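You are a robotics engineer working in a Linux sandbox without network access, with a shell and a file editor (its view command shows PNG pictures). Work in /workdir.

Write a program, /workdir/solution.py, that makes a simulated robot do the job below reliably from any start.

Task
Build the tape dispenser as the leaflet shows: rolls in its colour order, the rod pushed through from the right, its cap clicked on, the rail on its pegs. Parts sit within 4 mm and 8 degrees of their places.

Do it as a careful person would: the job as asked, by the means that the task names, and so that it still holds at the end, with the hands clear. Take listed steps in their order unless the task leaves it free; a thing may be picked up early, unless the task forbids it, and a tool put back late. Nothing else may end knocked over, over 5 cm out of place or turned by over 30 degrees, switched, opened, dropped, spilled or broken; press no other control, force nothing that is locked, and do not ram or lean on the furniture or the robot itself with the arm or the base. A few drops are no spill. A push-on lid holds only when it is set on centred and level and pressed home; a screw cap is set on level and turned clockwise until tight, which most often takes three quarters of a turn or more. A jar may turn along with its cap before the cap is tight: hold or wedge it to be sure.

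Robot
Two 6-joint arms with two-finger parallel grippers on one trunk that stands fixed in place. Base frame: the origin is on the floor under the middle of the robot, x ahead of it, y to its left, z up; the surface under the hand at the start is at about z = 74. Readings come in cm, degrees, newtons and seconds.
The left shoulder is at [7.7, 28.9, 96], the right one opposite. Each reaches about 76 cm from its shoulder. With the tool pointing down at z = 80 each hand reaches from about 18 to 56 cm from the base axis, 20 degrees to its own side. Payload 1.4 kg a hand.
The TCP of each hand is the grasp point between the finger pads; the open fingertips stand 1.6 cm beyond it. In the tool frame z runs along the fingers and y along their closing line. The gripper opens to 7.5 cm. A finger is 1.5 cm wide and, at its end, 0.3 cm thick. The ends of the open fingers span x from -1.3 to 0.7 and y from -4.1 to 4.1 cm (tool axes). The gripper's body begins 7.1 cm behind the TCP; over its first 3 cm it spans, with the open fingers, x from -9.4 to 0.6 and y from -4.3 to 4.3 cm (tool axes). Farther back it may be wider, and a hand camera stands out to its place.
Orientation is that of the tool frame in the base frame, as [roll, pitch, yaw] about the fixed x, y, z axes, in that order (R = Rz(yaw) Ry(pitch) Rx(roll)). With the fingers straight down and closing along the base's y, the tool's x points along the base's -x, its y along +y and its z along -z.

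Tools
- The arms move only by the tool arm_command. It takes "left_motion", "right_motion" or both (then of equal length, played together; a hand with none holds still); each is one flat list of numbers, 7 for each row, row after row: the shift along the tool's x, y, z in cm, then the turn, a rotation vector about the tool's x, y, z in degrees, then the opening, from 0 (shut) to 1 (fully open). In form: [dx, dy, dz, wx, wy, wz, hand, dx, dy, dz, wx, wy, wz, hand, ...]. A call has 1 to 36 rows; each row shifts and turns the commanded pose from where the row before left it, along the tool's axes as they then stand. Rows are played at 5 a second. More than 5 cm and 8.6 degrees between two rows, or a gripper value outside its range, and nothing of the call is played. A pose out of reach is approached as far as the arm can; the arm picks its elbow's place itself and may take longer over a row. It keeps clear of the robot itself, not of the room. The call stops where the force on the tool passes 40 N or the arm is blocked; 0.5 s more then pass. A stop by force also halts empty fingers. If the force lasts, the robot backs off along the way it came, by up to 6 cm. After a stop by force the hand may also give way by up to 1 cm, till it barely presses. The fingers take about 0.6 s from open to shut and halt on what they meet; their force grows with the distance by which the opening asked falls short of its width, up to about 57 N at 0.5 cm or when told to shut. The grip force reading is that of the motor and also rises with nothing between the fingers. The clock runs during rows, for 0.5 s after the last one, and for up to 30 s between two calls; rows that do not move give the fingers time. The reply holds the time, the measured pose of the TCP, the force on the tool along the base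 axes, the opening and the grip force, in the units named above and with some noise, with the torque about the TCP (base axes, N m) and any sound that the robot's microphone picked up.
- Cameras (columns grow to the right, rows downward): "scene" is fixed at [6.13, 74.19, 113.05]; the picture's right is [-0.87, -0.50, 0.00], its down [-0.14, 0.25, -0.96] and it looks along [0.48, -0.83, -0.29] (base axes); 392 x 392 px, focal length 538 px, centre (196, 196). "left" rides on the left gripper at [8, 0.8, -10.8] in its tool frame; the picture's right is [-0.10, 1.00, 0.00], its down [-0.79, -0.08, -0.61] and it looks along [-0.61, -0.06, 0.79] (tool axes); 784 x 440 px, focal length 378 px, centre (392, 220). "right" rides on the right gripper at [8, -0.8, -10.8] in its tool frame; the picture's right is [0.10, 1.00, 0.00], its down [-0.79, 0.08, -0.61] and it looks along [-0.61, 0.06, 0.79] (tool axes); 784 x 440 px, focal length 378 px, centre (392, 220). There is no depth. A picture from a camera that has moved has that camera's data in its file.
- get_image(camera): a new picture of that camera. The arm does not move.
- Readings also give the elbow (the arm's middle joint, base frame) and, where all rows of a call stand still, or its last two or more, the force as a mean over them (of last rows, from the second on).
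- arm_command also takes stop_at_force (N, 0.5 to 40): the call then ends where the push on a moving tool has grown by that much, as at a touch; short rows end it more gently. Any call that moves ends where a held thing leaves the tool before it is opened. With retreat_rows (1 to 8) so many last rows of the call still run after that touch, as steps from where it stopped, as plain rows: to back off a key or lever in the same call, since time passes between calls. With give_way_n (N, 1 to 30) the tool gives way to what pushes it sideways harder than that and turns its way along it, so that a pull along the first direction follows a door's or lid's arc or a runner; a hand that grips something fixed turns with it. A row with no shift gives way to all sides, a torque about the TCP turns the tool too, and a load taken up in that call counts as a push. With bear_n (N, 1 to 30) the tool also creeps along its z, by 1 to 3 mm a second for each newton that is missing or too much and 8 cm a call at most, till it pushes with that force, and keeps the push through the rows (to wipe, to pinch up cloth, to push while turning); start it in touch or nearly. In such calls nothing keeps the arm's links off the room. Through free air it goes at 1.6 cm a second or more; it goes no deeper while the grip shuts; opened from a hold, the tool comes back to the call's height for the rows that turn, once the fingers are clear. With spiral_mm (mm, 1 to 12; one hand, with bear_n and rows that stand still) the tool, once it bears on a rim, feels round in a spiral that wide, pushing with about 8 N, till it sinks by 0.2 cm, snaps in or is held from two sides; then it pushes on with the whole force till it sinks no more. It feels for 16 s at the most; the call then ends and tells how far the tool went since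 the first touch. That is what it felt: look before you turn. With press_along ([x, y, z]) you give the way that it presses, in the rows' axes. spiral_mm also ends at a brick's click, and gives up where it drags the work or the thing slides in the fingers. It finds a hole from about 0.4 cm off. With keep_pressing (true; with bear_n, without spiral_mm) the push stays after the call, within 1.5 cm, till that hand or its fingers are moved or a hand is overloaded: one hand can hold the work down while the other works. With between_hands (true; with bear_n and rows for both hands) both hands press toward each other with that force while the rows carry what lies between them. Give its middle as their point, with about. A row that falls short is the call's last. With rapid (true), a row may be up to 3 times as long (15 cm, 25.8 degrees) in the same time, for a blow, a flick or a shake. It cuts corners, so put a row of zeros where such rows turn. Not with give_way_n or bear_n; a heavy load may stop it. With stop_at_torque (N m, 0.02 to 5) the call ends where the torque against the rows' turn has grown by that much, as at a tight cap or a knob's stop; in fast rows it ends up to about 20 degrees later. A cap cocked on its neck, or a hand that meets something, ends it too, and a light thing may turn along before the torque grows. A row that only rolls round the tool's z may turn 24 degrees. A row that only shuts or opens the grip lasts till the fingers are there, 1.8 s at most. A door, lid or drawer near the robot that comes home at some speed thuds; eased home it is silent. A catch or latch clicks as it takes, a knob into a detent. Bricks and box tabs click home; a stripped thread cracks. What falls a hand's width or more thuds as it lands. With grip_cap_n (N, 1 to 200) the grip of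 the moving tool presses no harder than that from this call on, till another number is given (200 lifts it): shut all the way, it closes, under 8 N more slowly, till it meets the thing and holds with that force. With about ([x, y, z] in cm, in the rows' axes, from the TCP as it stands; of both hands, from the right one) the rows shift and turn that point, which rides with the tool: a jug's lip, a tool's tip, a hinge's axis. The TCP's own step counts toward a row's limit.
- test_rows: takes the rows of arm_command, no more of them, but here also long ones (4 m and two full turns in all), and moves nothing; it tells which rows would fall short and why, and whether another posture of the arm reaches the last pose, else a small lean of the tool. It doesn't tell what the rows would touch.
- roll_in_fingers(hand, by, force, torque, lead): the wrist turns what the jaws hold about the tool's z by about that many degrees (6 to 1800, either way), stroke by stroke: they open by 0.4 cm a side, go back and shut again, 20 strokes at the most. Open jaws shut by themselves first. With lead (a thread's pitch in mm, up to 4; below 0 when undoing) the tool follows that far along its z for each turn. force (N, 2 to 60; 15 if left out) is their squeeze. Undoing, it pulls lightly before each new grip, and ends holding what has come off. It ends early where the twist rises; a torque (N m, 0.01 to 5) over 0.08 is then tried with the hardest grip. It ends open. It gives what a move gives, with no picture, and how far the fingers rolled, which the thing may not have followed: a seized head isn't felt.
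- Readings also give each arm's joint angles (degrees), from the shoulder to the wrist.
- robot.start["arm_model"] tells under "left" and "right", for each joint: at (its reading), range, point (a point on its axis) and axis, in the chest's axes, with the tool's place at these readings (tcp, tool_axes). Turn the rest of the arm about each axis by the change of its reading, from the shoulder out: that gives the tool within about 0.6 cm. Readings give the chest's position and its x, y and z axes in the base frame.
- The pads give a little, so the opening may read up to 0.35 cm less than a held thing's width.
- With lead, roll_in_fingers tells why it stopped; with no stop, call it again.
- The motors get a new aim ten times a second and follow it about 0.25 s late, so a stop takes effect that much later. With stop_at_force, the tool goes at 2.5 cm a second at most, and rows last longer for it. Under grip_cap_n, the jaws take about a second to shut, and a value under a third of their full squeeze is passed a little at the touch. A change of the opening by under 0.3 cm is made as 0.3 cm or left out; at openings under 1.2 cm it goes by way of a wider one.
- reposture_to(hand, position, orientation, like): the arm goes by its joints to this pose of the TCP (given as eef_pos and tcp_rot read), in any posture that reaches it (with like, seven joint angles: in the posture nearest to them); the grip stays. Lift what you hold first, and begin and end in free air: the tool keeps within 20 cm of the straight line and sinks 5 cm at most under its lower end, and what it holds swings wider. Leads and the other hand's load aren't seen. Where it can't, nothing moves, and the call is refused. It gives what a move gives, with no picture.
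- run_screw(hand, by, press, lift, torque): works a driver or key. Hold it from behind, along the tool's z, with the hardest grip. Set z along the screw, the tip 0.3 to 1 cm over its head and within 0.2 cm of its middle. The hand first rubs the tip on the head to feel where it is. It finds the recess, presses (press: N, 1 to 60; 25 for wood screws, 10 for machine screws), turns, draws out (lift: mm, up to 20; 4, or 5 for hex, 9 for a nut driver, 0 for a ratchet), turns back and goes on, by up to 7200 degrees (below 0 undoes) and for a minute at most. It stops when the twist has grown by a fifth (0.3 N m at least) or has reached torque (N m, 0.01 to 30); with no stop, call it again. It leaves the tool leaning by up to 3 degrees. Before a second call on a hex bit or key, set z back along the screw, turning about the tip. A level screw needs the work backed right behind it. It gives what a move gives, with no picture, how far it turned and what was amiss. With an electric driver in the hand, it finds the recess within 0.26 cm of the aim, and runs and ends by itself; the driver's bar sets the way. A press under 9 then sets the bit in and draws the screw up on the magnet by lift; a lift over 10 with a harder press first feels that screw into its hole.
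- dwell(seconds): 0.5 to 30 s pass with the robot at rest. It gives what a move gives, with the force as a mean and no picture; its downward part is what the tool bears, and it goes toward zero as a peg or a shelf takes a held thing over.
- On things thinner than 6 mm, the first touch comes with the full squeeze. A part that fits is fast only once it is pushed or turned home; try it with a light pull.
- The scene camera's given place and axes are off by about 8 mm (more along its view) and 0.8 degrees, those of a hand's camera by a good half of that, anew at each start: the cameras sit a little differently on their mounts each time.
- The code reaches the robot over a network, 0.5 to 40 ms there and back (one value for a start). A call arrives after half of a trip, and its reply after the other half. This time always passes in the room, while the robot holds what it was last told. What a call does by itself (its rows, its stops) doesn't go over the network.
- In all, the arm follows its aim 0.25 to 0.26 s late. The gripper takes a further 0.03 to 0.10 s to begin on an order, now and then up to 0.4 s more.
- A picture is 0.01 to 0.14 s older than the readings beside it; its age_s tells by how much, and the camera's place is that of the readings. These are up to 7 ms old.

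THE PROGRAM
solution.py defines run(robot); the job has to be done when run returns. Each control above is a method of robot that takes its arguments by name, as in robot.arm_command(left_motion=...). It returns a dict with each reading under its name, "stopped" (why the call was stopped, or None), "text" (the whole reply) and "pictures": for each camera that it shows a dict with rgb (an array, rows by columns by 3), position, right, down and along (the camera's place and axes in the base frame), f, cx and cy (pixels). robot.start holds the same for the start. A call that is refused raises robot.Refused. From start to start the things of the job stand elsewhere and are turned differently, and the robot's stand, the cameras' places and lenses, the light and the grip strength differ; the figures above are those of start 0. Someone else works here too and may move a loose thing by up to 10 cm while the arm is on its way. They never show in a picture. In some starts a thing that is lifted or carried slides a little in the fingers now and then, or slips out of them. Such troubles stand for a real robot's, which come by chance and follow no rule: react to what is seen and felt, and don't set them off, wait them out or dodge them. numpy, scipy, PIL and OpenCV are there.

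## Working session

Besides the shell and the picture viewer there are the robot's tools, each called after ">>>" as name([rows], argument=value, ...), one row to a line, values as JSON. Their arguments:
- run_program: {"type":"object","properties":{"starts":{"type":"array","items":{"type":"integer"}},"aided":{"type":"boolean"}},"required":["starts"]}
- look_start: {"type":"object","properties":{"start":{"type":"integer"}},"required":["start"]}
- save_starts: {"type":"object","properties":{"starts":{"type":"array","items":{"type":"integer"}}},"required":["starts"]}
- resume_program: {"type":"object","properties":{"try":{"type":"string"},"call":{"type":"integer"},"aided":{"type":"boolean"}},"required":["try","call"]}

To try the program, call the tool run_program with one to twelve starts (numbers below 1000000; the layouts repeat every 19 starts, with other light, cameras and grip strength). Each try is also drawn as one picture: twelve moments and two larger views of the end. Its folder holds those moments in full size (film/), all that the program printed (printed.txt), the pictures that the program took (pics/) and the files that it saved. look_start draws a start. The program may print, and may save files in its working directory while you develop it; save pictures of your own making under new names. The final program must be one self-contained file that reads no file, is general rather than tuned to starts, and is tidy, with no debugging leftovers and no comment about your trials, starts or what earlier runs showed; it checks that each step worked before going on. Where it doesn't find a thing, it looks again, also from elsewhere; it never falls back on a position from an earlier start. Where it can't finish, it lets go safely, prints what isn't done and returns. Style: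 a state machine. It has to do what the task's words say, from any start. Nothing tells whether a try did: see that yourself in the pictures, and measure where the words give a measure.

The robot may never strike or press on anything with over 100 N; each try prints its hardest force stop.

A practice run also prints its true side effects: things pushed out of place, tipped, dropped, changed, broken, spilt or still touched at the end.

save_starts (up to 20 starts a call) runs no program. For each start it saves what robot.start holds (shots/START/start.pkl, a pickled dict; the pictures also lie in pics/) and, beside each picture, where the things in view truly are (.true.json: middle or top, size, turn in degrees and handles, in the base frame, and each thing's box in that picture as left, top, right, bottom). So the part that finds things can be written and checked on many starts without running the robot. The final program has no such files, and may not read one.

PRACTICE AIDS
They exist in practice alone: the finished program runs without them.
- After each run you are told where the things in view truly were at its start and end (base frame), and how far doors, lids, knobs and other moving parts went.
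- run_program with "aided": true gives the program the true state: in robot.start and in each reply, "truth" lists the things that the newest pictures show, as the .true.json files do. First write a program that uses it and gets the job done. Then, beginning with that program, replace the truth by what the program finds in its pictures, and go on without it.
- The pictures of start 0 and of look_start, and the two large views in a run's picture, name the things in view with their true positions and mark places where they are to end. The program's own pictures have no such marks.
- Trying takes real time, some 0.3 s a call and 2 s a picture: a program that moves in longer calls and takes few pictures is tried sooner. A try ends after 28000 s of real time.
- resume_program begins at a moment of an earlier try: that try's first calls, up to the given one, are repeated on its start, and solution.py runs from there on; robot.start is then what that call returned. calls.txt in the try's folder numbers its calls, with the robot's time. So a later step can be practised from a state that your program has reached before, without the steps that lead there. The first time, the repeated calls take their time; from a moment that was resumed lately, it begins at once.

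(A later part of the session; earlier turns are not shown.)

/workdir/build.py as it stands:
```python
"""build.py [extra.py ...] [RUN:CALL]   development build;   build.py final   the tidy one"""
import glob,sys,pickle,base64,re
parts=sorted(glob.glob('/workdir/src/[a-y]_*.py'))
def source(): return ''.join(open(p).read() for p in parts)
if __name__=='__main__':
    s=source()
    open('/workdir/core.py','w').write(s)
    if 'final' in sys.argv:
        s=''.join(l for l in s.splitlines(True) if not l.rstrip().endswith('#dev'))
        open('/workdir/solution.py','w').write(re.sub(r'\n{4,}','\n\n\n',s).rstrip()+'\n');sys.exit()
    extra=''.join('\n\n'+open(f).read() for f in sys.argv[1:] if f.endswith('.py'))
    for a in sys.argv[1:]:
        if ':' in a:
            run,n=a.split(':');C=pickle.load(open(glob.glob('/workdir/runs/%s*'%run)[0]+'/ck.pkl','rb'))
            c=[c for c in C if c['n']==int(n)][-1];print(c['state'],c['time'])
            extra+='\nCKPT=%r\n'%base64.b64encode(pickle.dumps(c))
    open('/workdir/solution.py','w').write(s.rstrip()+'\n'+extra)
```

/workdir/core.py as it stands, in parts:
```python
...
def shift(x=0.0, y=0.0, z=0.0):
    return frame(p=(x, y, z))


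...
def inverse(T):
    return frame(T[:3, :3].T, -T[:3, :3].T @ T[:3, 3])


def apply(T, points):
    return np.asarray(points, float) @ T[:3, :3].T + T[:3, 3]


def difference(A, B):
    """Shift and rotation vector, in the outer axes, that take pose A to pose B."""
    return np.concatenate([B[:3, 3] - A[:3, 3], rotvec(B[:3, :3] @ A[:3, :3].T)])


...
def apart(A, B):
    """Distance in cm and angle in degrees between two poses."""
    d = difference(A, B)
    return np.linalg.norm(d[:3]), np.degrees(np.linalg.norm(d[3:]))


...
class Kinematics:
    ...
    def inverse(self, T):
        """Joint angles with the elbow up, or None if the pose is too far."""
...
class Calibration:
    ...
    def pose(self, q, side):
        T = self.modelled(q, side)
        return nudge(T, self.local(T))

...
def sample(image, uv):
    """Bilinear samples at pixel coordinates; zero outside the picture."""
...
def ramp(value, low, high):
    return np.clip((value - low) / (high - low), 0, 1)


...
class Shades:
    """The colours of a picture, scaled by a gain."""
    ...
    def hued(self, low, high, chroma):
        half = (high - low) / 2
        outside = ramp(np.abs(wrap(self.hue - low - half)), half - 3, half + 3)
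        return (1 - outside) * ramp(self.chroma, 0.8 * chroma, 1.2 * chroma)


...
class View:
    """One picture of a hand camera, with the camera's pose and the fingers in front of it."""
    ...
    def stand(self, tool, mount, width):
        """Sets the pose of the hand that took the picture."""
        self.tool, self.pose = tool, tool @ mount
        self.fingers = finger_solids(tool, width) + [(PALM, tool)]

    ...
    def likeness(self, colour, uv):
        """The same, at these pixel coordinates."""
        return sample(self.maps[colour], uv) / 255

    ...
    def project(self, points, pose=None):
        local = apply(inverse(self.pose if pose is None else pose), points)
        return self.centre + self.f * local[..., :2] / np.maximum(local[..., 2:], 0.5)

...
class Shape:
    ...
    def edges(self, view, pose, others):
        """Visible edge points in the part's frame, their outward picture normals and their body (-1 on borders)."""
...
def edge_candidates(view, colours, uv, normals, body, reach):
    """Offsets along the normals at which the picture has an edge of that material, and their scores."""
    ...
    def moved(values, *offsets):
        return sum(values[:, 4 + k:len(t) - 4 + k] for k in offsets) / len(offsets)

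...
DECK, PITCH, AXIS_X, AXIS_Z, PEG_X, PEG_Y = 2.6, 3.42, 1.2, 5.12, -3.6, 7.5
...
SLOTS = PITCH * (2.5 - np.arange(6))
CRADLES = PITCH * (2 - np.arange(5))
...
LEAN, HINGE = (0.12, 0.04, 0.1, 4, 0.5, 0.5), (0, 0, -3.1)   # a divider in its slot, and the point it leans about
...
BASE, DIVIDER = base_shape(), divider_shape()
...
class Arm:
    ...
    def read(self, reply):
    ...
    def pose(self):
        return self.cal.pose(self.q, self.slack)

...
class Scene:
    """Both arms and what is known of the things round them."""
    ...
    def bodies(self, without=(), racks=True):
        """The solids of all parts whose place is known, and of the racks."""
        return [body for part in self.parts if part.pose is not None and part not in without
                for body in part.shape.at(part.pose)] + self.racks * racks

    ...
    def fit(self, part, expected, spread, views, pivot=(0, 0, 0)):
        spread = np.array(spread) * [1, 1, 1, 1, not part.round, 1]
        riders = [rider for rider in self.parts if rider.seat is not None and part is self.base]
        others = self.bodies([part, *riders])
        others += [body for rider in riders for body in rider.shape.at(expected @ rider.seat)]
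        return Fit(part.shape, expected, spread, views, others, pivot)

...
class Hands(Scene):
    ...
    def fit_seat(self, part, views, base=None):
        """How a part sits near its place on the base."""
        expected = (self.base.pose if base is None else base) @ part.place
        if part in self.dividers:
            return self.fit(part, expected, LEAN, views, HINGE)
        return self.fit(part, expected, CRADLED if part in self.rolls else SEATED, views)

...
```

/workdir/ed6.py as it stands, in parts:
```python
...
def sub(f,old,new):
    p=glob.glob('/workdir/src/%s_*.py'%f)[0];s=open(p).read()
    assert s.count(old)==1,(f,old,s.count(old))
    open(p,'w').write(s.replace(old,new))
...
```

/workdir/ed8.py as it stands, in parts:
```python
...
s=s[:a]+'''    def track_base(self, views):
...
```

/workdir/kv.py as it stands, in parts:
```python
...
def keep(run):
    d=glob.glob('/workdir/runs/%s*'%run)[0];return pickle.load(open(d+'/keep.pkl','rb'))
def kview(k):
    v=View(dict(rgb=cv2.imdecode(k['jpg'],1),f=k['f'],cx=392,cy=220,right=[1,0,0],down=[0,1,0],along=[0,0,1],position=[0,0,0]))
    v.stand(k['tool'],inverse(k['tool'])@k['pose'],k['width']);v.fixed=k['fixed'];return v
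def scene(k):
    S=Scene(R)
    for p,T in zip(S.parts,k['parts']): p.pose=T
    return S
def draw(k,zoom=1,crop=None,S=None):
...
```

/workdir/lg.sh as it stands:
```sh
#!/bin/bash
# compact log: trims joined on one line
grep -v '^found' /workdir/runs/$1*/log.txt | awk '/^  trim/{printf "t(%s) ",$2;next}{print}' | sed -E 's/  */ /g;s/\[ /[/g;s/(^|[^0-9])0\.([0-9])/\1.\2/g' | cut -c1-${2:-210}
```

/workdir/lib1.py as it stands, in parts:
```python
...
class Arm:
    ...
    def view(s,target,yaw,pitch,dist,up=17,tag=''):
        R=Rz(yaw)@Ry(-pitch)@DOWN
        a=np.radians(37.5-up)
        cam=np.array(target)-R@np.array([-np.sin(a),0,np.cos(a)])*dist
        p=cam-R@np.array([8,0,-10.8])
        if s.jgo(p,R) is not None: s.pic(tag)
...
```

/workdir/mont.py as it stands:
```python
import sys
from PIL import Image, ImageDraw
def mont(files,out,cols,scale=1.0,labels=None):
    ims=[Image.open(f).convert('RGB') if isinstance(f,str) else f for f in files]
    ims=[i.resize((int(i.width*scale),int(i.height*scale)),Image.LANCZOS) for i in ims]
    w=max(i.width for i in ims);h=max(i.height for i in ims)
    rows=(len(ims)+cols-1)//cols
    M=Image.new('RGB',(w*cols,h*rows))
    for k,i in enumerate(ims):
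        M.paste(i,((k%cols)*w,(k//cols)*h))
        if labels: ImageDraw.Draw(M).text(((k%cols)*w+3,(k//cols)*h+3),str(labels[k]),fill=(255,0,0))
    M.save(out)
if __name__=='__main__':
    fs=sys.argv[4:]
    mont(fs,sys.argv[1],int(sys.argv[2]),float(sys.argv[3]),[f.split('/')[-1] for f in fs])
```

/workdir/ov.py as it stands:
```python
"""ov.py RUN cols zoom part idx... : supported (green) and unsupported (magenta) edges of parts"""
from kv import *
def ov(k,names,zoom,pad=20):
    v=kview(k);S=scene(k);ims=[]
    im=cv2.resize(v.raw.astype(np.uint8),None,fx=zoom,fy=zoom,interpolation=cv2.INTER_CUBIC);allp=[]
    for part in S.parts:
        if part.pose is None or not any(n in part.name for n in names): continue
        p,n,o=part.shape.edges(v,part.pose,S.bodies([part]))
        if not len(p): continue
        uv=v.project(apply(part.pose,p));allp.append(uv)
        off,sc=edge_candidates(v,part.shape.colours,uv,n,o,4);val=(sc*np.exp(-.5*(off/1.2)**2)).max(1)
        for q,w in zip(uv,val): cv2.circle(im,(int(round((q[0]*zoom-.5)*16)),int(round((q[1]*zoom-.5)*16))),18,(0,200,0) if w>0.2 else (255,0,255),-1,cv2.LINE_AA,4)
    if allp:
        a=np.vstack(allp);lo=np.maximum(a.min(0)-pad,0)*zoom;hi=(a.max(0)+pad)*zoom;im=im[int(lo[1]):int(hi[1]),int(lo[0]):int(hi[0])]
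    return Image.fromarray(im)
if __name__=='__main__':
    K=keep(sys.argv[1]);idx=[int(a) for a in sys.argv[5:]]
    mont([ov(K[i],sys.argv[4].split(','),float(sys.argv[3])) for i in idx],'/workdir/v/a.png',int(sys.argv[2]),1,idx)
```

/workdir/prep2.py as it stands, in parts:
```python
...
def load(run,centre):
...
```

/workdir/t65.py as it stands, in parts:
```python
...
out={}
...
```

View /workdir/v/a.png

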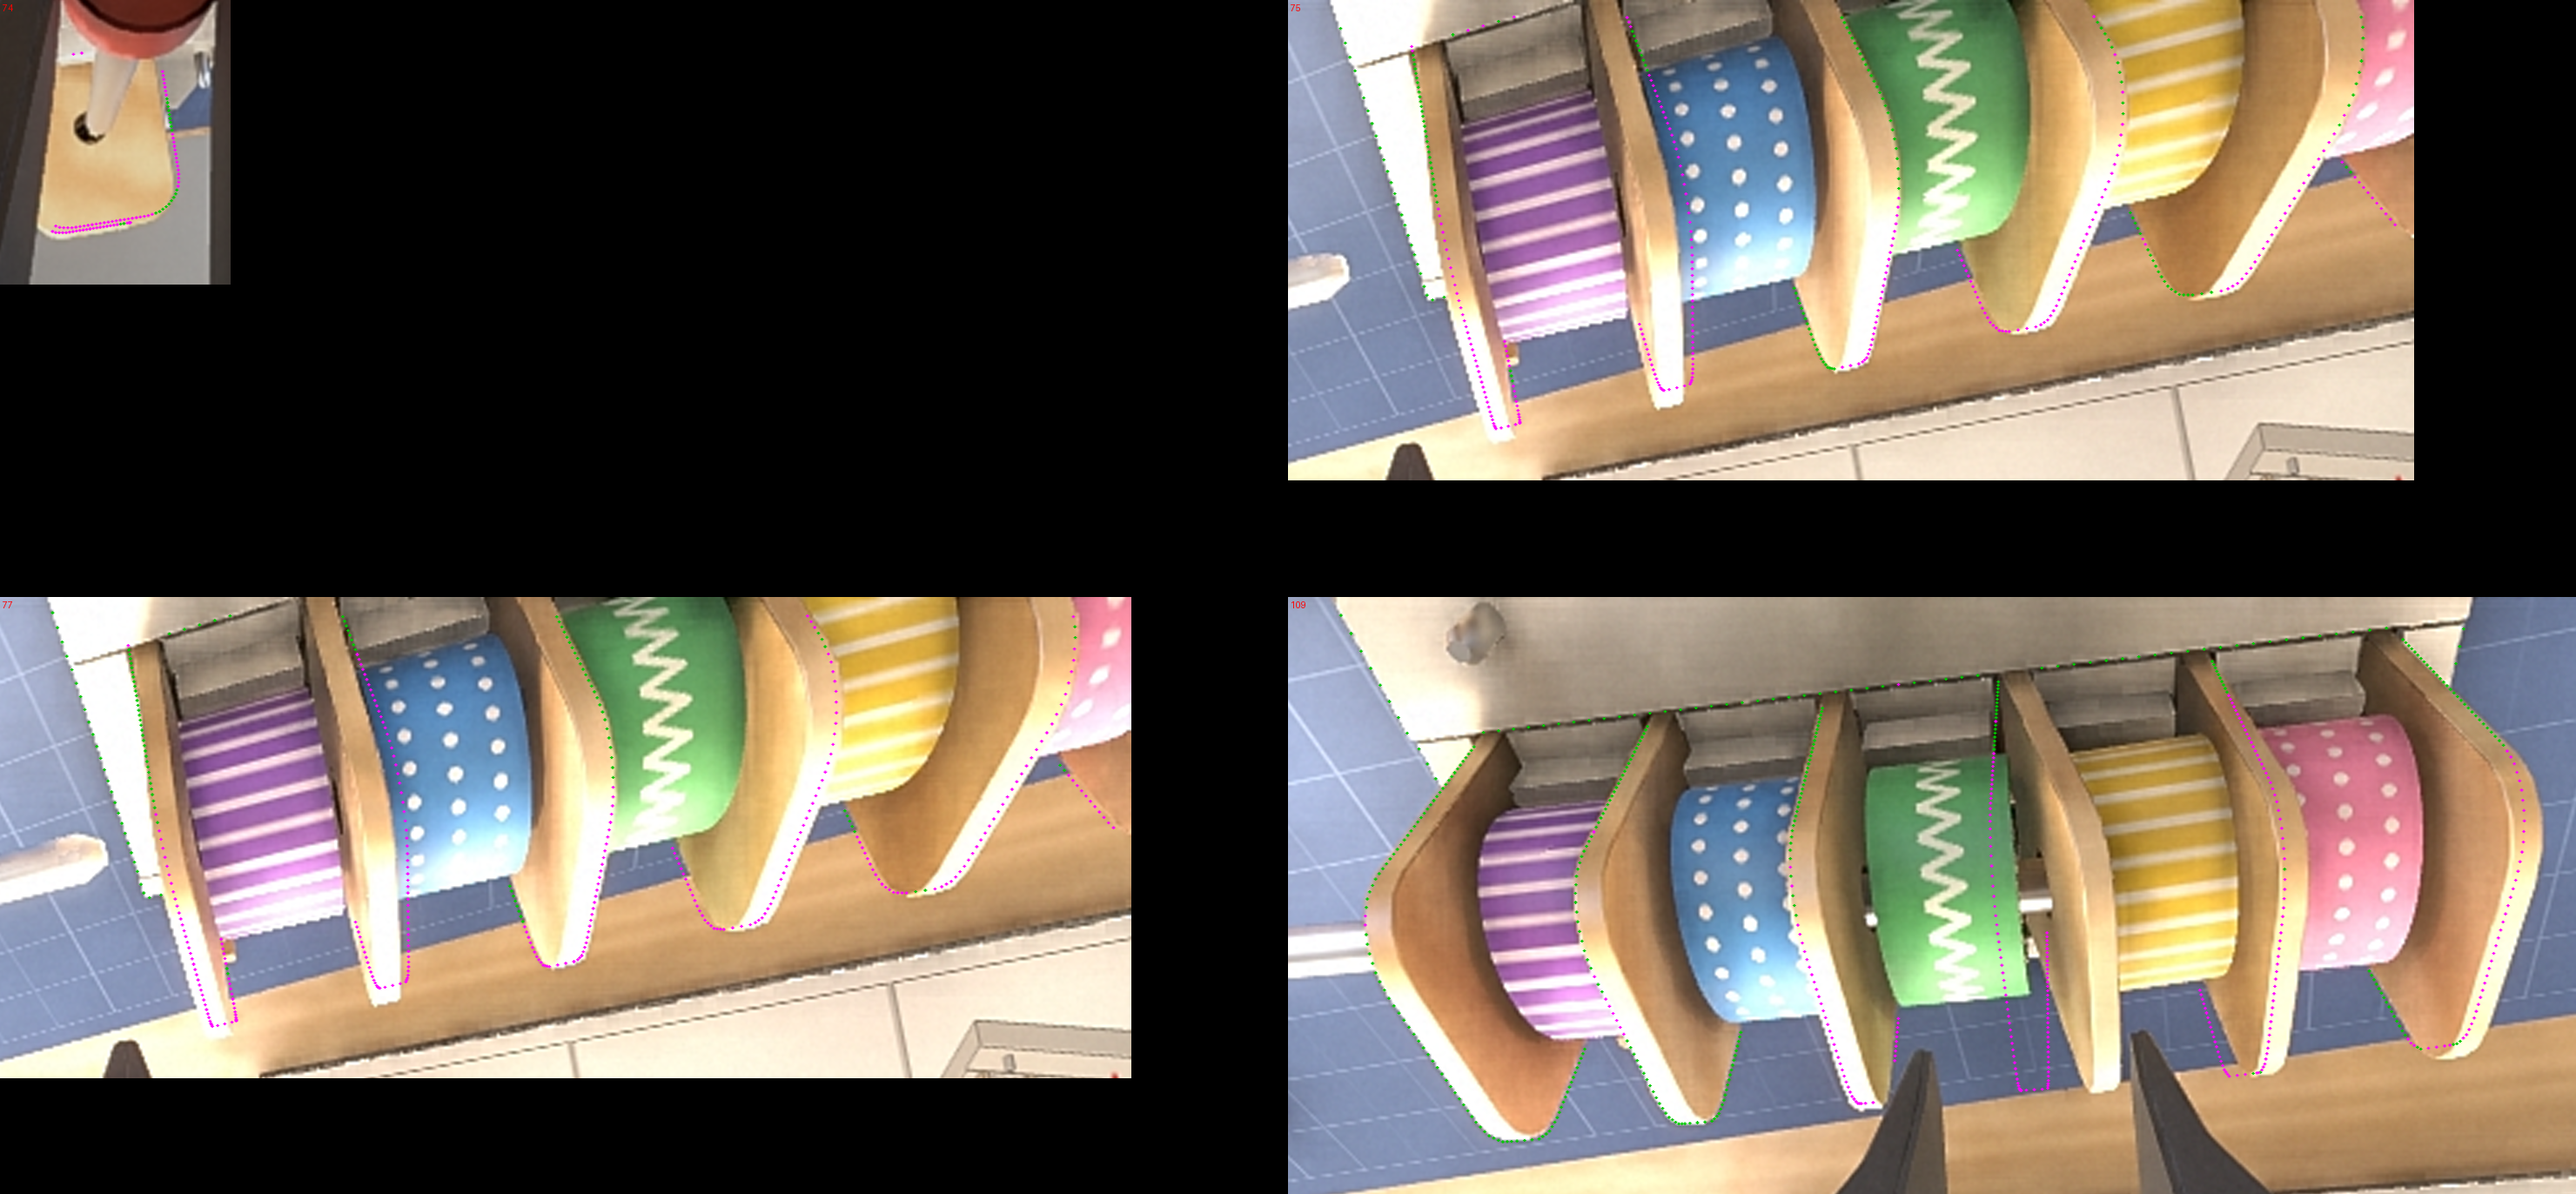

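```bash
cd /workdir && cat > t90.py <<'E'
from kv import *
from ov import ov
K=keep('086_start129');ims=[]
def seated(k):
    S=scene(k)
    for p in S.dividers:
        p.seat=inverse(S.base.pose)@p.pose;p.place=shift(AXIS_X,SLOTS[np.abs(SLOTS-p.seat[1,3]).argmin()],AXIS_Z)
    return S
for i in (75,77,84):
    k=K[i];v=kview(k);S=seated(k);sh=Shades(v.raw,v.gain);print(i,v.gain)
    k2=dict(k);k2['parts']=list(k['parts']);out=[]
    for p in S.dividers:
        f=S.fit(p,S.base.pose@p.place,LEAN,[v],HINGE);out.append('%s %.2f/%d'%((difference(S.base.pose@p.place,f.pose)*[1,1,1,57,57,57])[[0,2,3]],f.support,f.count));k2['parts'][S.parts.index(p)]=f.pose
        if i==75 and p is S.dividers[0]:
            pts,n,o=p.shape.edges(v,f.pose,S.bodies([p]));uv=v.project(apply(f.pose,pts))
            off,sc=edge_candidates(v,p.shape.colours,uv,n,o,4);val=(sc*np.exp(-.5*(off/1.2)**2)).max(1)
            for j in np.where(val<.2)[0][::9]:
                a=(uv[j]-3.5*n[j])[None];b=(uv[j]+3.5*n[j])[None]
                print(j,round(float(val[j]),2),off[j,sc[j].argmax()].round(1),sample(v.raw,a)[0].round(),sample(v.raw,b)[0].round(),sample(sh.hue,a).round(),sample(sh.chroma,a).round(2),sample(sh.light,a).round(2),v.likeness('glare',a).round(2))
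    print(*out)
    if i!=77: ims.append(ov(k2,['divider'],2))
mont(ims,'/workdir/v/a.png',2,1,range(2))
E
python3 t90.py
```

```text
75 [0.64 0.68 0.72]
0 0.02 0.8 [209. 155. 111.] [207. 162. 112.] [-3.] [0.49] [-0.13] [0.]
[ 0.01 -0.   -0.1 ] 0.25/12 [-0.    0.01 -0.19] 0.53/90 [-0.27 -0.18  7.43] 0.57/53 [-0.02  0.03 -0.24] 0.60/78 [0.01 0.01 1.49] 0.15/68 [ 0.06  0.02 -0.52] 0.47/102
77 [0.6  0.63 0.67]
[ 0.   -0.   -0.47] 0.33/12 [-0.04  0.   -0.31] 0.50/90 [-0.28 -0.18  7.23] 0.54/54 [-0.04  0.01 -0.48] 0.42/78 [-0.02 -0.03  5.27] 0.32/69 [ 0.06  0.02 -0.68] 0.45/100
84 [0.63 0.66 0.7 ]
[ 0.03  0.04 -0.4 ] 0.24/21 [-0.02  0.   -0.31] 0.47/92 [-0.3  -0.19  7.36] 0.58/55 [-0.03  0.01 -0.44] 0.60/80 [0.   0.01 1.39] 0.21/71 [ 0.08  0.02 -0.52] 0.51/96
```

View /workdir/v/a.png

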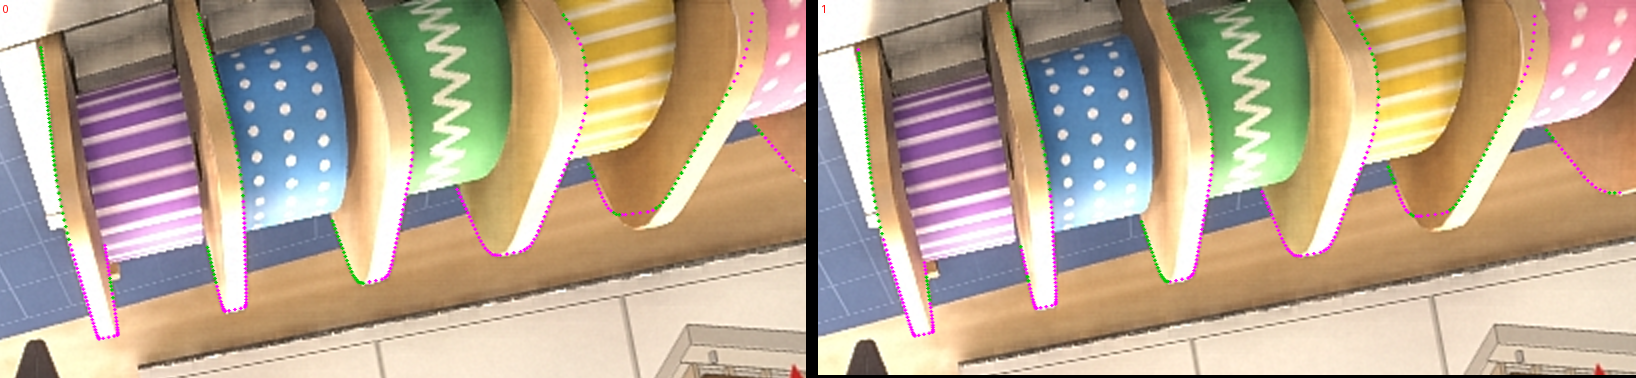

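```bash
cd /workdir && cp core.py core_old.py && python3 - <<'E'
from ed6 import sub
sub('c','''    "glare": lambda s: ramp(s.light, 0.3, 0.5) * (1 - ramp(s.chroma, 0.15, 0.3)),
''','''    "glare": lambda s: np.maximum(0.25 * ramp(s.light, 0.3, 0.5) * (1 - ramp(s.chroma, 0.15, 0.3)),
                                  0.6 * ramp(s.raw[..., 1], 238, 250)),   # might be any material
''')
sub('c','''    "wood": lambda s: np.maximum(s.hued(-22, 20, 0.25), s.hued(-50, 20, 0.13) * ramp(s.raw[..., 0], 240, 250)),
''','''    "wood": lambda s: np.maximum(s.hued(-22, 20, 0.25), s.hued(-50, 20, 0.13) * ramp(s.raw[..., 0], 240, 250)),
''')
sub('d','''    material = np.maximum(material, 0.25 * view.likeness("glare", line))
''','''    likely = np.maximum(material, view.likeness("glare", line))
''')
sub('d','''(0.15 + 0.85 * moved(material, -3, -4))''','''(0.15 + 0.85 * moved(likely, -3, -4))''')
E
python3 build.py xdev.py; python3 t90.py | cut -c1-200 | grep "/"; cat > t91.py <<'E'
"""old (core_old) against new (core) fits on stored pictures"""
import core,core_old,pickle,glob,sys,cv2,numpy as np,collections
class R: start=pickle.load(open('/workdir/shots/0/start.pkl','rb'))
def fits(c,k):
    v=c.View(dict(rgb=cv2.imdecode(k['jpg'],1),f=k['f'],cx=392,cy=220,right=[1,0,0],down=[0,1,0],along=[0,0,1],position=[0,0,0]))
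    v.stand(k['tool'],c.inverse(k['tool'])@k['pose'],k['width']);S=c.Scene(R)
    for p,T in zip(S.parts,k['parts']): p.pose=T
    out=[]
    for p in S.parts[1:]:
        rel=c.inverse(S.base.pose)@p.pose
        if p in S.dividers: place=c.shift(c.AXIS_X,c.SLOTS[np.abs(c.SLOTS-rel[1,3]).argmin()],c.AXIS_Z)
        elif p in S.rolls: place=c.shift(c.AXIS_X,c.CRADLES[np.abs(c.CRADLES-rel[1,3]).argmin()],c.ROLL_Z)
        else: continue
        if c.apart(place,rel)[0]<.8: p.seat,p.place=rel,place
    out.append(('base',S.fit(S.base,S.base.pose,c.STILL,[v])))
    out+=[(p.name.split()[-1],S.fit_seat(p,[v])) for p in S.parts if p.seat is not None]
    for p in (S.rod,S.cap,S.rail): out.append((p.name,S.fit(p,p.pose,c.SEATED,[v])))
    return out
D=collections.defaultdict(list)
for d in sys.argv[1:]:
    K=pickle.load(open('runs/%s/keep.pkl'%d,'rb'))
    for k in K[16::4]:
        if any(T is None for T in k['parts']) or not k['fixed']: continue
        for (n,a),(_,b) in zip(fits(core_old,k),fits(core,k)):
            if a.count>25 and max(a.support,b.support)>.5: D[n].append((a.support,b.support,*core.apart(a.pose,b.pose)))
for n,v in D.items():
    v=np.array(v);print(n,len(v),'old',np.percentile(v[:,0],[2,10,50]).round(2),'new',np.percentile(v[:,1],[2,10,50]).round(2),'moved',np.percentile(v[:,2],[50,95,99,100]).round(2),np.percentile(v[:,3],[50,95,99,100]).round(1))
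E
(timeout 500 python3 t91.py 086_start129 086_start126 077_start314 077_start334 > v/o1.txt &  timeout 500 python3 t91.py 077_start281 082_start123 082_start112 082_start121 > v/o2.txt; wait); cat v/o1.txt v/o2.txt
```

```text
[ 0.01 -0.   -0.1 ] 0.25/12 [ 0.01  0.03 -0.17] 1.00/90 [-0.26 -0.17  7.46] 0.57/54 [-0.02  0.03 -0.23] 0.99/79 [0.01 0.02 1.49] 0.57/68 [ 0.07  0.02 -0.36] 0.73/104
[ 0.   -0.   -0.47] 0.33/12 [-0.02  0.02 -0.28] 1.00/90 [-0.28 -0.18  7.25] 0.54/54 [-0.04  0.03 -0.42] 0.99/78 [0.   0.02 1.26] 0.57/69 [ 0.08  0.02 -0.41] 0.70/100
[ 0.03  0.04 -0.4 ] 0.24/21 [-0.01  0.02 -0.29] 1.00/92 [ 0.04 -0.01  4.41] 0.92/61 [-0.02  0.02 -0.41] 1.00/81 [0.01 0.01 1.39] 0.58/71 [ 0.1   0.03 -0.37] 0.78/96Traceback (most recent call last):
  File "/workdir/t91.py", line 24, in <module>
    for (n,a),(_,b) in zip(fits(core_old,k),fits(core,k)):
                           ~~~~^^^^^^^^^^^^
  File "/workdir/t91.py", line 16, in fits
    out+=[(p.name.split()[-1],S.fit_seat(p,[v])) for p in S.parts if p.seat is not None]
                              ^^^^^^^^^^
AttributeError: 'Scene' object has no attribute 'fit_seat'
Traceback (most recent call last):
  File "/workdir/t91.py", line 24, in <module>
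    for (n,a),(_,b) in zip(fits(core_old,k),fits(core,k)):
                           ~~~~^^^^^^^^^^^^
  File "/workdir/t91.py", line 16, in fits
    out+=[(p.name.split()[-1],S.fit_seat(p,[v])) for p in S.parts if p.seat is not None]
                              ^^^^^^^^^^
AttributeError: 'Scene' object has no attribute 'fit_seat'
```

```bash
cd /workdir && python3 - <<'E'
from ed6 import sub
sub('c','''    "wood": lambda s: np.maximum(s.hued(-22, 20, 0.25), s.hued(-50, 20, 0.13) * ramp(s.raw[..., 0], 240, 250)),
''','''    "wood": lambda s: np.max([s.hued(-22, 20, 0.25), 0.4 * s.hued(-42, 0, 0.25),   # a roll throws its colour on it
                              s.hued(-50, 20, 0.13) * ramp(s.raw[..., 0], 240, 250)], axis=0),
''')
E
python3 build.py xdev.py; python3 t90.py | cut -c1-200 | grep "/"; sed -i 's/S=c.Scene(R)/S=c.Hands(R)/' t91.py
(timeout 500 python3 t91.py 086_start129 086_start126 077_start314 077_start334 > v/o1.txt &  timeout 500 python3 t91.py 077_start281 082_start123 082_start112 082_start121 > v/o2.txt; wait); cat v/o1.txt v/o2.txt
```

```text
[ 0.01 -0.   -0.1 ] 0.25/12 [ 0.01  0.03 -0.17] 1.00/90 [-0.26 -0.17  7.46] 0.57/54 [-0.02  0.03 -0.23] 0.99/79 [0.01 0.02 1.5 ] 0.66/68 [ 0.07  0.02 -0.36] 0.73/104
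[ 0.   -0.   -0.47] 0.33/12 [-0.02  0.02 -0.28] 1.00/90 [-0.28 -0.18  7.24] 0.54/54 [-0.04  0.03 -0.42] 0.99/78 [0.   0.01 1.24] 0.65/68 [ 0.08  0.02 -0.41] 0.70/100
[ 0.03  0.04 -0.4 ] 0.24/21 [-0.01  0.02 -0.29] 1.00/92 [ 0.04 -0.01  4.41] 0.92/61 [-0.02  0.02 -0.41] 1.00/81 [0.   0.01 1.39] 0.66/71 [ 0.1   0.03 -0.37] 0.78/96
base 101 old [0.67 0.74 0.97] new [0.67 0.74 0.97] moved [0. 0. 0. 0.] [0. 0. 0. 0.]
rail 56 old [0.57 0.62 0.86] new [0.57 0.63 0.86] moved [0.   0.01 0.01 0.01] [0.  0.  0.  0.1]
rod 65 old [0.6  0.76 0.95] new [0.64 0.78 0.95] moved [0.   0.   0.01 0.01] [0.  0.  0.1 0.1]
divider 384 old [0.44 0.63 0.92] new [0.62 0.79 0.96] moved [0.   0.06 0.31 0.41] [0.  0.4 4.1 7. ]
roll 111 old [0.62 0.69 0.97] new [0.62 0.74 0.98] moved [0.   0.02 0.05 0.17] [0.  0.1 0.5 0.6]
cap 26 old [0.66 0.84 0.97] new [0.68 0.84 0.97] moved [0.   0.01 0.01 0.01] [0.  0.  0.1 0.2]
base 96 old [0.66 0.71 0.97] new [0.66 0.71 0.97] moved [0. 0. 0. 0.] [0. 0. 0. 0.]
rod 62 old [0.56 0.66 0.95] new [0.56 0.67 0.95] moved [0.   0.   0.   0.01] [0. 0. 0. 0.]
cap 36 old [0.83 0.89 0.98] new [0.83 0.89 0.98] moved [0. 0. 0. 0.] [0. 0. 0. 0.]
rail 60 old [0.51 0.54 0.94] new [0.51 0.54 0.94] moved [0.   0.   0.01 0.01] [0.  0.  0.1 0.1]
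divider 359 old [0.54 0.7  0.91] new [0.65 0.77 0.94] moved [0.   0.02 0.24 0.33] [0.  0.2 3.4 4.4]
roll 124 old [0.51 0.64 0.95] new [0.54 0.73 0.96] moved [0.   0.04 0.07 0.15] [0.  0.3 0.6 0.7]
```

```bash
cd /workdir && cat > t92.py <<'E'
import sys;args=sys.argv[1:];sys.argv=sys.argv[:1]
exec(open('t91.py').read().split("D=collections")[0])
from PIL import Image
from mont import mont
ims=[];names=[]
for d in args:
    K=pickle.load(open('runs/%s/keep.pkl'%d,'rb'))
    for i in range(16,len(K),4):
        k=K[i]
        if any(T is None for T in k['parts']) or not k['fixed']: continue
        for (n,a),(_,b) in zip(fits(core_old,k),fits(core,k)):
            if n=='divider' and a.count>25 and max(a.support,b.support)>.5 and core.apart(a.pose,b.pose)[1]>2:
                v=b.views[0];z=3;im=cv2.resize(v.raw,None,fx=z,fy=z,interpolation=cv2.INTER_CUBIC);al=[]
                for f,col in((a,(255,0,0)),(b,(0,0,255))):
                    uv=v.project(core.apply(f.pose,core.DIVIDER.edges(v,f.pose,b.others)[0]));al.append(uv)
                    for q in uv: cv2.circle(im,(int(q[0]*z),int(q[1]*z)),2,col,-1)
                al=np.vstack(al);lo=(np.maximum(al.min(0)-15,0)*z).astype(int);hi=((al.max(0)+15)*z).astype(int)
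                p=Image.fromarray(im[lo[1]:hi[1],lo[0]:hi[0]]);p.thumbnail((300,400));ims.append(p);names.append('%s:%d %.2f %.2f'%(d[-3:],i,a.support,b.support))
mont(ims[:15],'v/a.png',5,1,names);print(names)
E
timeout 560 python3 t92.py 086_start129 077_start314 077_start334 077_start281 082_start123 082_start112
```

```text
['129:52 0.79 0.95', '129:56 0.70 0.96', '129:84 0.58 0.92', '129:136 0.75 0.90', '129:136 0.71 0.94', '314:48 1.00 1.00', '314:108 0.50 0.80', '334:56 0.85 0.63', '334:116 0.58 0.61', '334:120 0.59 0.85', '281:56 1.00 1.00', '123:48 0.65 0.87']
```

View /workdir/v/a.png

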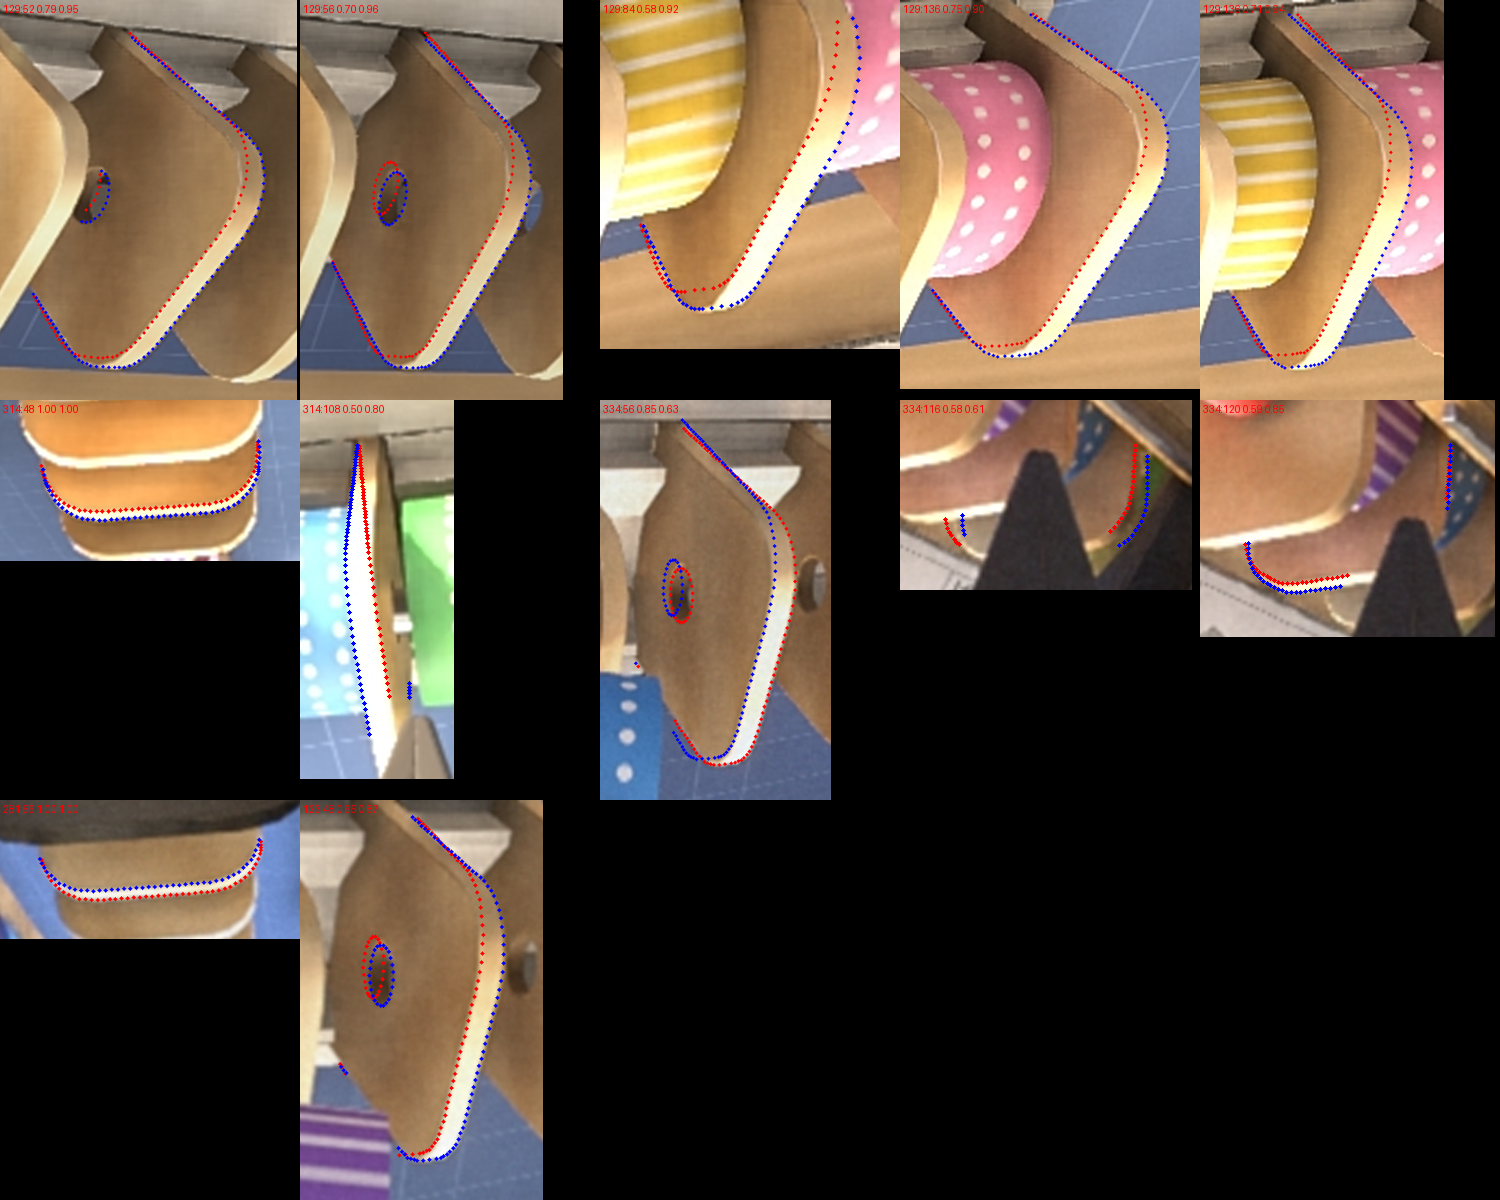

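```bash
cd /workdir && python3 - <<'E'
from ed6 import sub
sub('c','''    "glare": lambda s: np.maximum(0.25 * ramp(s.light, 0.3, 0.5) * (1 - ramp(s.chroma, 0.15, 0.3)),
                                  0.6 * ramp(s.raw[..., 1], 238, 250)),   # might be any material
''','''    "glare": lambda s: np.maximum(ramp(s.light, 0.3, 0.5) * (1 - ramp(s.chroma, 0.15, 0.3)),
                                  ramp(s.raw[..., 1], 238, 250)),
''')
sub('d','''    likely = np.maximum(material, view.likeness("glare", line))
''','''    material = np.maximum(material, 0.6 * view.likeness("glare", line))
''')
sub('d','''(0.15 + 0.85 * moved(likely, -3, -4))''','''(0.15 + 0.85 * moved(material, -3, -4))''')
E
python3 build.py xdev.py; (timeout 570 python3 t91.py 086_start129 077_start314 077_start334 077_start281 082_start123 > v/o1.txt &  timeout 570 python3 t92.py 077_start314 077_start334 077_start281 082_start123 086_start126 082_start121; wait); cat v/o1.txt
```

```text
['314:48 1.00 1.00', '314:92 0.59 0.94', '314:108 0.50 0.72', '334:20 0.95 0.95', '334:52 0.88 0.98', '334:56 0.92 0.99', '334:56 0.80 0.97', '334:64 0.82 1.00', '334:68 0.79 0.93', '334:116 0.58 0.61', '334:120 0.59 0.85', '281:48 1.00 1.00', '281:80 0.47 0.90', '281:80 0.77 0.91', '281:128 0.81 1.00', '281:132 0.82 1.00', '123:48 0.65 0.90', '123:60 0.72 0.98', '123:112 0.80 0.93', '123:112 0.81 0.86', '126:32 1.00 0.98', '126:44 0.67 0.93', '126:80 0.77 1.00', '126:120 0.96 0.93', '126:144 0.35 0.68', '121:60 0.61 0.95', '121:64 0.60 0.94', '121:84 0.62 0.83', '121:120 0.62 0.88']
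base 114 old [0.62 0.82 0.97] new [0.62 0.82 0.97] moved [0. 0. 0. 0.] [0. 0. 0. 0.]
rail 61 old [0.51 0.56 0.93] new [0.51 0.55 0.94] moved [0.   0.01 0.09 0.21] [0.  0.1 0.8 1.6]
rod 88 old [0.56 0.71 0.95] new [0.56 0.71 0.95] moved [0.   0.01 0.02 0.02] [0.  0.  0.1 0.2]
divider 436 old [0.44 0.63 0.89] new [0.65 0.78 0.95] moved [0.   0.23 0.35 0.46] [0.  2.9 4.1 7. ]
roll 132 old [0.51 0.65 0.93] new [0.55 0.71 0.95] moved [0.   0.05 0.07 0.15] [0.  0.3 0.6 0.6]
cap 28 old [0.67 0.86 0.99] new [0.69 0.89 0.99] moved [0.   0.   0.01 0.02] [0.  0.  0.1 0.1]
```

View /workdir/v/a.png

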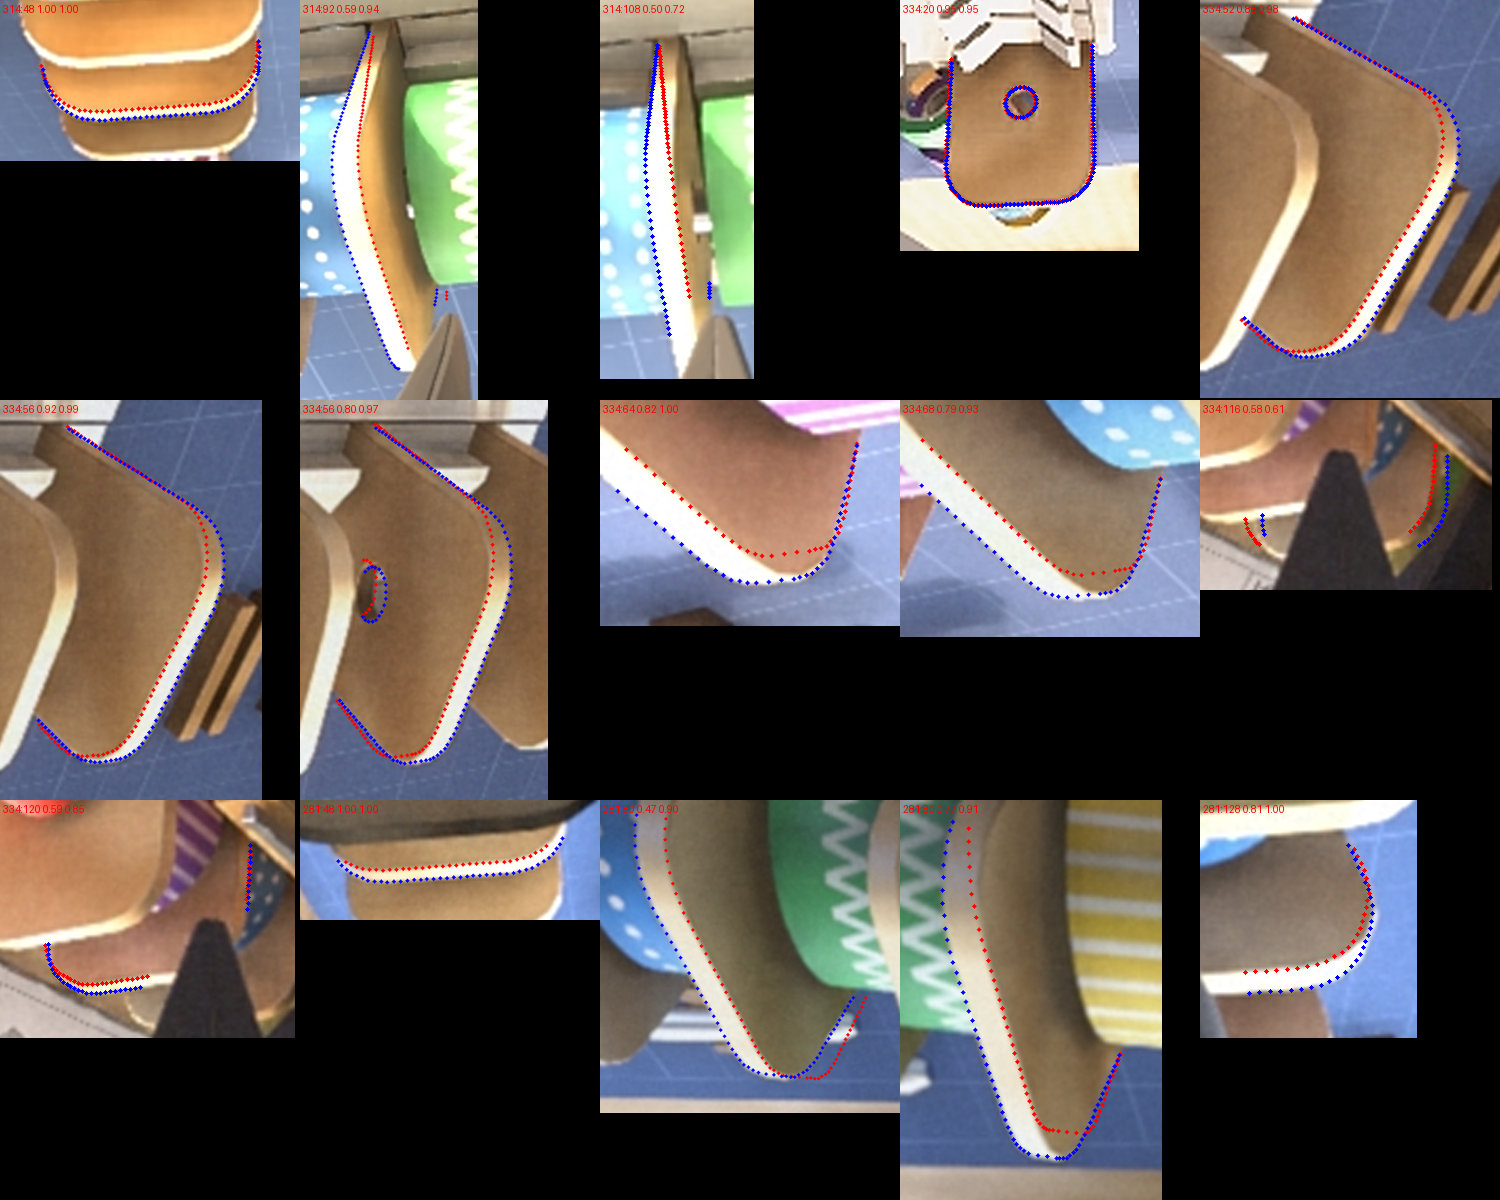

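```bash
cd /workdir && ./lg.sh 086_start126 150 | awk '/== set_cap/{n++} n>=1' | grep -a "^look\|^track\|pressed\|==" | sed -E 's/.*look ([0-9]+) (.).*/L\1\2/' | cut -c1-110 | head -34 | tr '\n' ' ' | cut -c1-1500; echo; cat > t93.py <<'E'
import sys;args=sys.argv[1:];sys.argv=sys.argv[:1]
exec(open('t91.py').read().split("D=collections")[0])
np.set_printoptions(precision=2,suppress=True)
K=pickle.load(open('runs/086_start126/keep.pkl','rb'))
for i in range(int(args[0]),int(args[1])):
    k=K[i];B=core.inverse(k['parts'][0]);D=sorted([B@T for T in k['parts'][8:14]],key=lambda T:T[1,3])
    print(i,k['hand'][0],'div',D[-1][:3,3]-(core.AXIS_X,core.SLOTS[0],core.AXIS_Z),'tip',core.apply(B@k['parts'][6],(0,10.4,0))-(core.AXIS_X,10.1,core.AXIS_Z),'cap',core.apply(B@k['parts'][7],(0,-1.1,0))-(core.AXIS_X,10.1,core.AXIS_Z))
E
python3 t93.py 104 112;  python3 t93.py 138 143
```

```text
== set_cap call 436 t 730.10 L94r track [.03 .03 -.12] .99 143 .1/.96 .9/1.00 -5.6/.85 -2.2/.98 -2.0/.75 -2.4/.62 L95l L96l track [.01 -.03 .33] .74 104 -1.2/.94 .0/.00 .1/.89 -.9/.95 .0/.00 .0/.00 track [.04 .02 .24] .73 124 1.7/.97 .0/.00 .1/.85 .5/.95 .0/.00 .0/.00 pressed 9 steps 10.0 N short 1.39 False L98l L99r track [-.06 -.03 -.45] .86 277 3.0/.98 .0/.00 -4.4/.89 -.5/1.00 .0/.00 .0/.00 L100l track [.05 .03 .37] .73 127 3.1/.95 .0/.00 .1/.77 .0/.00 .0/.00 .0/.00 track [.02 .01 .16] .74 133 3.5/1.00 .0/.00 .2/.83 -2.8/.00 .0/.00 -.7/.00 pressed 10 steps 11.3 N short 1.35 False L102l L103r track [-.07 -.03 -.55] .85 282 2.8/1.00 .0/.00 -1.3/.93 .5/.95 .0/.00 .0/.00 L104l track [.05 .02 .43] .75 130 2.8/1.00 .0/.00 .0/.00 -.3/.00 .0/.00 .0/.00 track [.01 -0. .07] .73 123 2.3/1.00 .0/.00 .0/.00 -.2/.00 .0/.00 .0/.00 pressed 9 steps 10.2 N short 1.56 False L106l L107r track [-.06 -.03 -.48] .86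 273 2.7/.89 .0/.00 -2.2/1.00 .0/.00 .0/.00 .0/.00 L108l track [.05 .03 .44] .75 131 3.2/.95 .0/.00 .0/.00 -.1/.00 .0/.00 .0/.00 track [.01 .01 .06] .77 138 2.4/1.00 .0/.00 -.0/.77 .0/.00 .0/.00 .0/.00 track [.01 -.01 .02] .75 133 2.8/1.00 .0/.00 -.1/.79 .3/.63 .0/.00 .0/.00 track [-.01 0. -0. ] .76 135 2.3/1.00 .0/.00 -.1/.96 -.6/.00 .0/.00 .0/.00 pressed 9 steps 10.3 N short 1.45 False L112l L113r track [-.06 -.03 -.48] .87 287 1.7/.98 .0/.00 -1.6/.93 .1/.84 .0/.00 .0/.00 

104 l div [-0.01 -0.16 -0.01] tip [-0.07 -0.4  -0.25] cap [0.16 0.68 0.02]
105 l div [ 0.   -0.16 -0.  ] tip [-0.07 -0.4  -0.25] cap [-0.02  0.68 -0.18]
106 l div [ 0.   -0.14  0.01] tip [-0.07 -0.4  -0.25] cap [ 0.04  0.85 -0.23]
107 r div [ 0.   -0.14  0.01] tip [-0.07 -0.4  -0.25] cap [ 0.04  0.85 -0.23]
108 l div [-0.04 -0.15  0.03] tip [-0.15 -0.43 -0.36] cap [0.03 0.79 0.02]
109 l div [-0.03 -0.18  0.16] tip [-0.15 -0.43 -0.36] cap [0.24 0.62 0.19]
110 l div [-0.02 -0.14  0.  ] tip [-0.15 -0.43 -0.36] cap [0.25 0.75 0.14]
111 l div [-0.03 -0.16 -0.  ] tip [-0.15 -0.43 -0.36] cap [0.18 0.59 0.12]
138 l div [ 0.09 -0.26 -0.01] tip [ 0.06 -0.5  -0.38] cap [ 0.21 -2.    0.11]
139 l div [ 0.03 -0.21 -0.07] tip [ 0.06 -0.5  -0.38] cap [ 0.21 -2.    0.11]
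140 l div [ 0.11 -0.05 -0.01] tip [ 0.06 -0.5  -0.38] cap [ 0.21 -2.    0.11]
141 l div [ 0.11 -0.05 -0.01] tip [ 0.06 -0.5  -0.38] cap [ 0.21 -2.    0.11]
142 r div [ 0.1  -0.04 -0.01] tip [ 0.06 -0.5  -0.38] cap [ 0.21 -2.    0.11]
```

```bash
cd /workdir && ./lg.sh 086_start126 150 | awk '/== set_cap call 587/{n++} n>=1' | grep -a "look\|pressed\|track" | sed -E 's/.*look ([0-9]+) (.).*/L\1\2/' | cut -c1-100 | head -11 | tr '\n' ' '; cat > t94.py <<'E'
from kv import *
K=keep(sys.argv[1]);ims=[];idx=[int(a) for a in sys.argv[2:]]
for i in idx:
    k=dict(K[i]);k['parts']=K[i+1]['parts'] if K[i+1]['hand']!=k['hand'] else k['parts']
    v=kview(k);c=v.project(apply(k['parts'][0],(AXIS_X,10,AXIS_Z)))
    im=draw(k,3,(c[0]-70,c[1]-80,c[0]+70,c[1]+70));ims.append(im)
mont(ims,'v/a.png',4,1,idx)
E
python3 t94.py 086_start126 97 98 101 102 106 112 131 132
```

```text
L129r track [0. .02 -.13] 1.00 153 .0/.00 -2.1/.95 -1.0/1.00 -5.3/.76 .5/.25 -2.8/.79 L130l track [.02 0. .36] .76 118 .2/1.00 .6/.62 .0/.00 .4/1.00 .0/.00 .0/.00 L131l track [.02 -0. .18] .76 133 3.4/1.00 .0/.00 .0/.00 -.4/.00 .0/.00 .0/.00 L132l track [0. -0. .07] .73 134 3.3/1.00 .0/.00 .0/.00 .0/.00 .0/.00 .0/.00 pressed 5 steps 1.9 N short -.25 False L133l L134r 
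```

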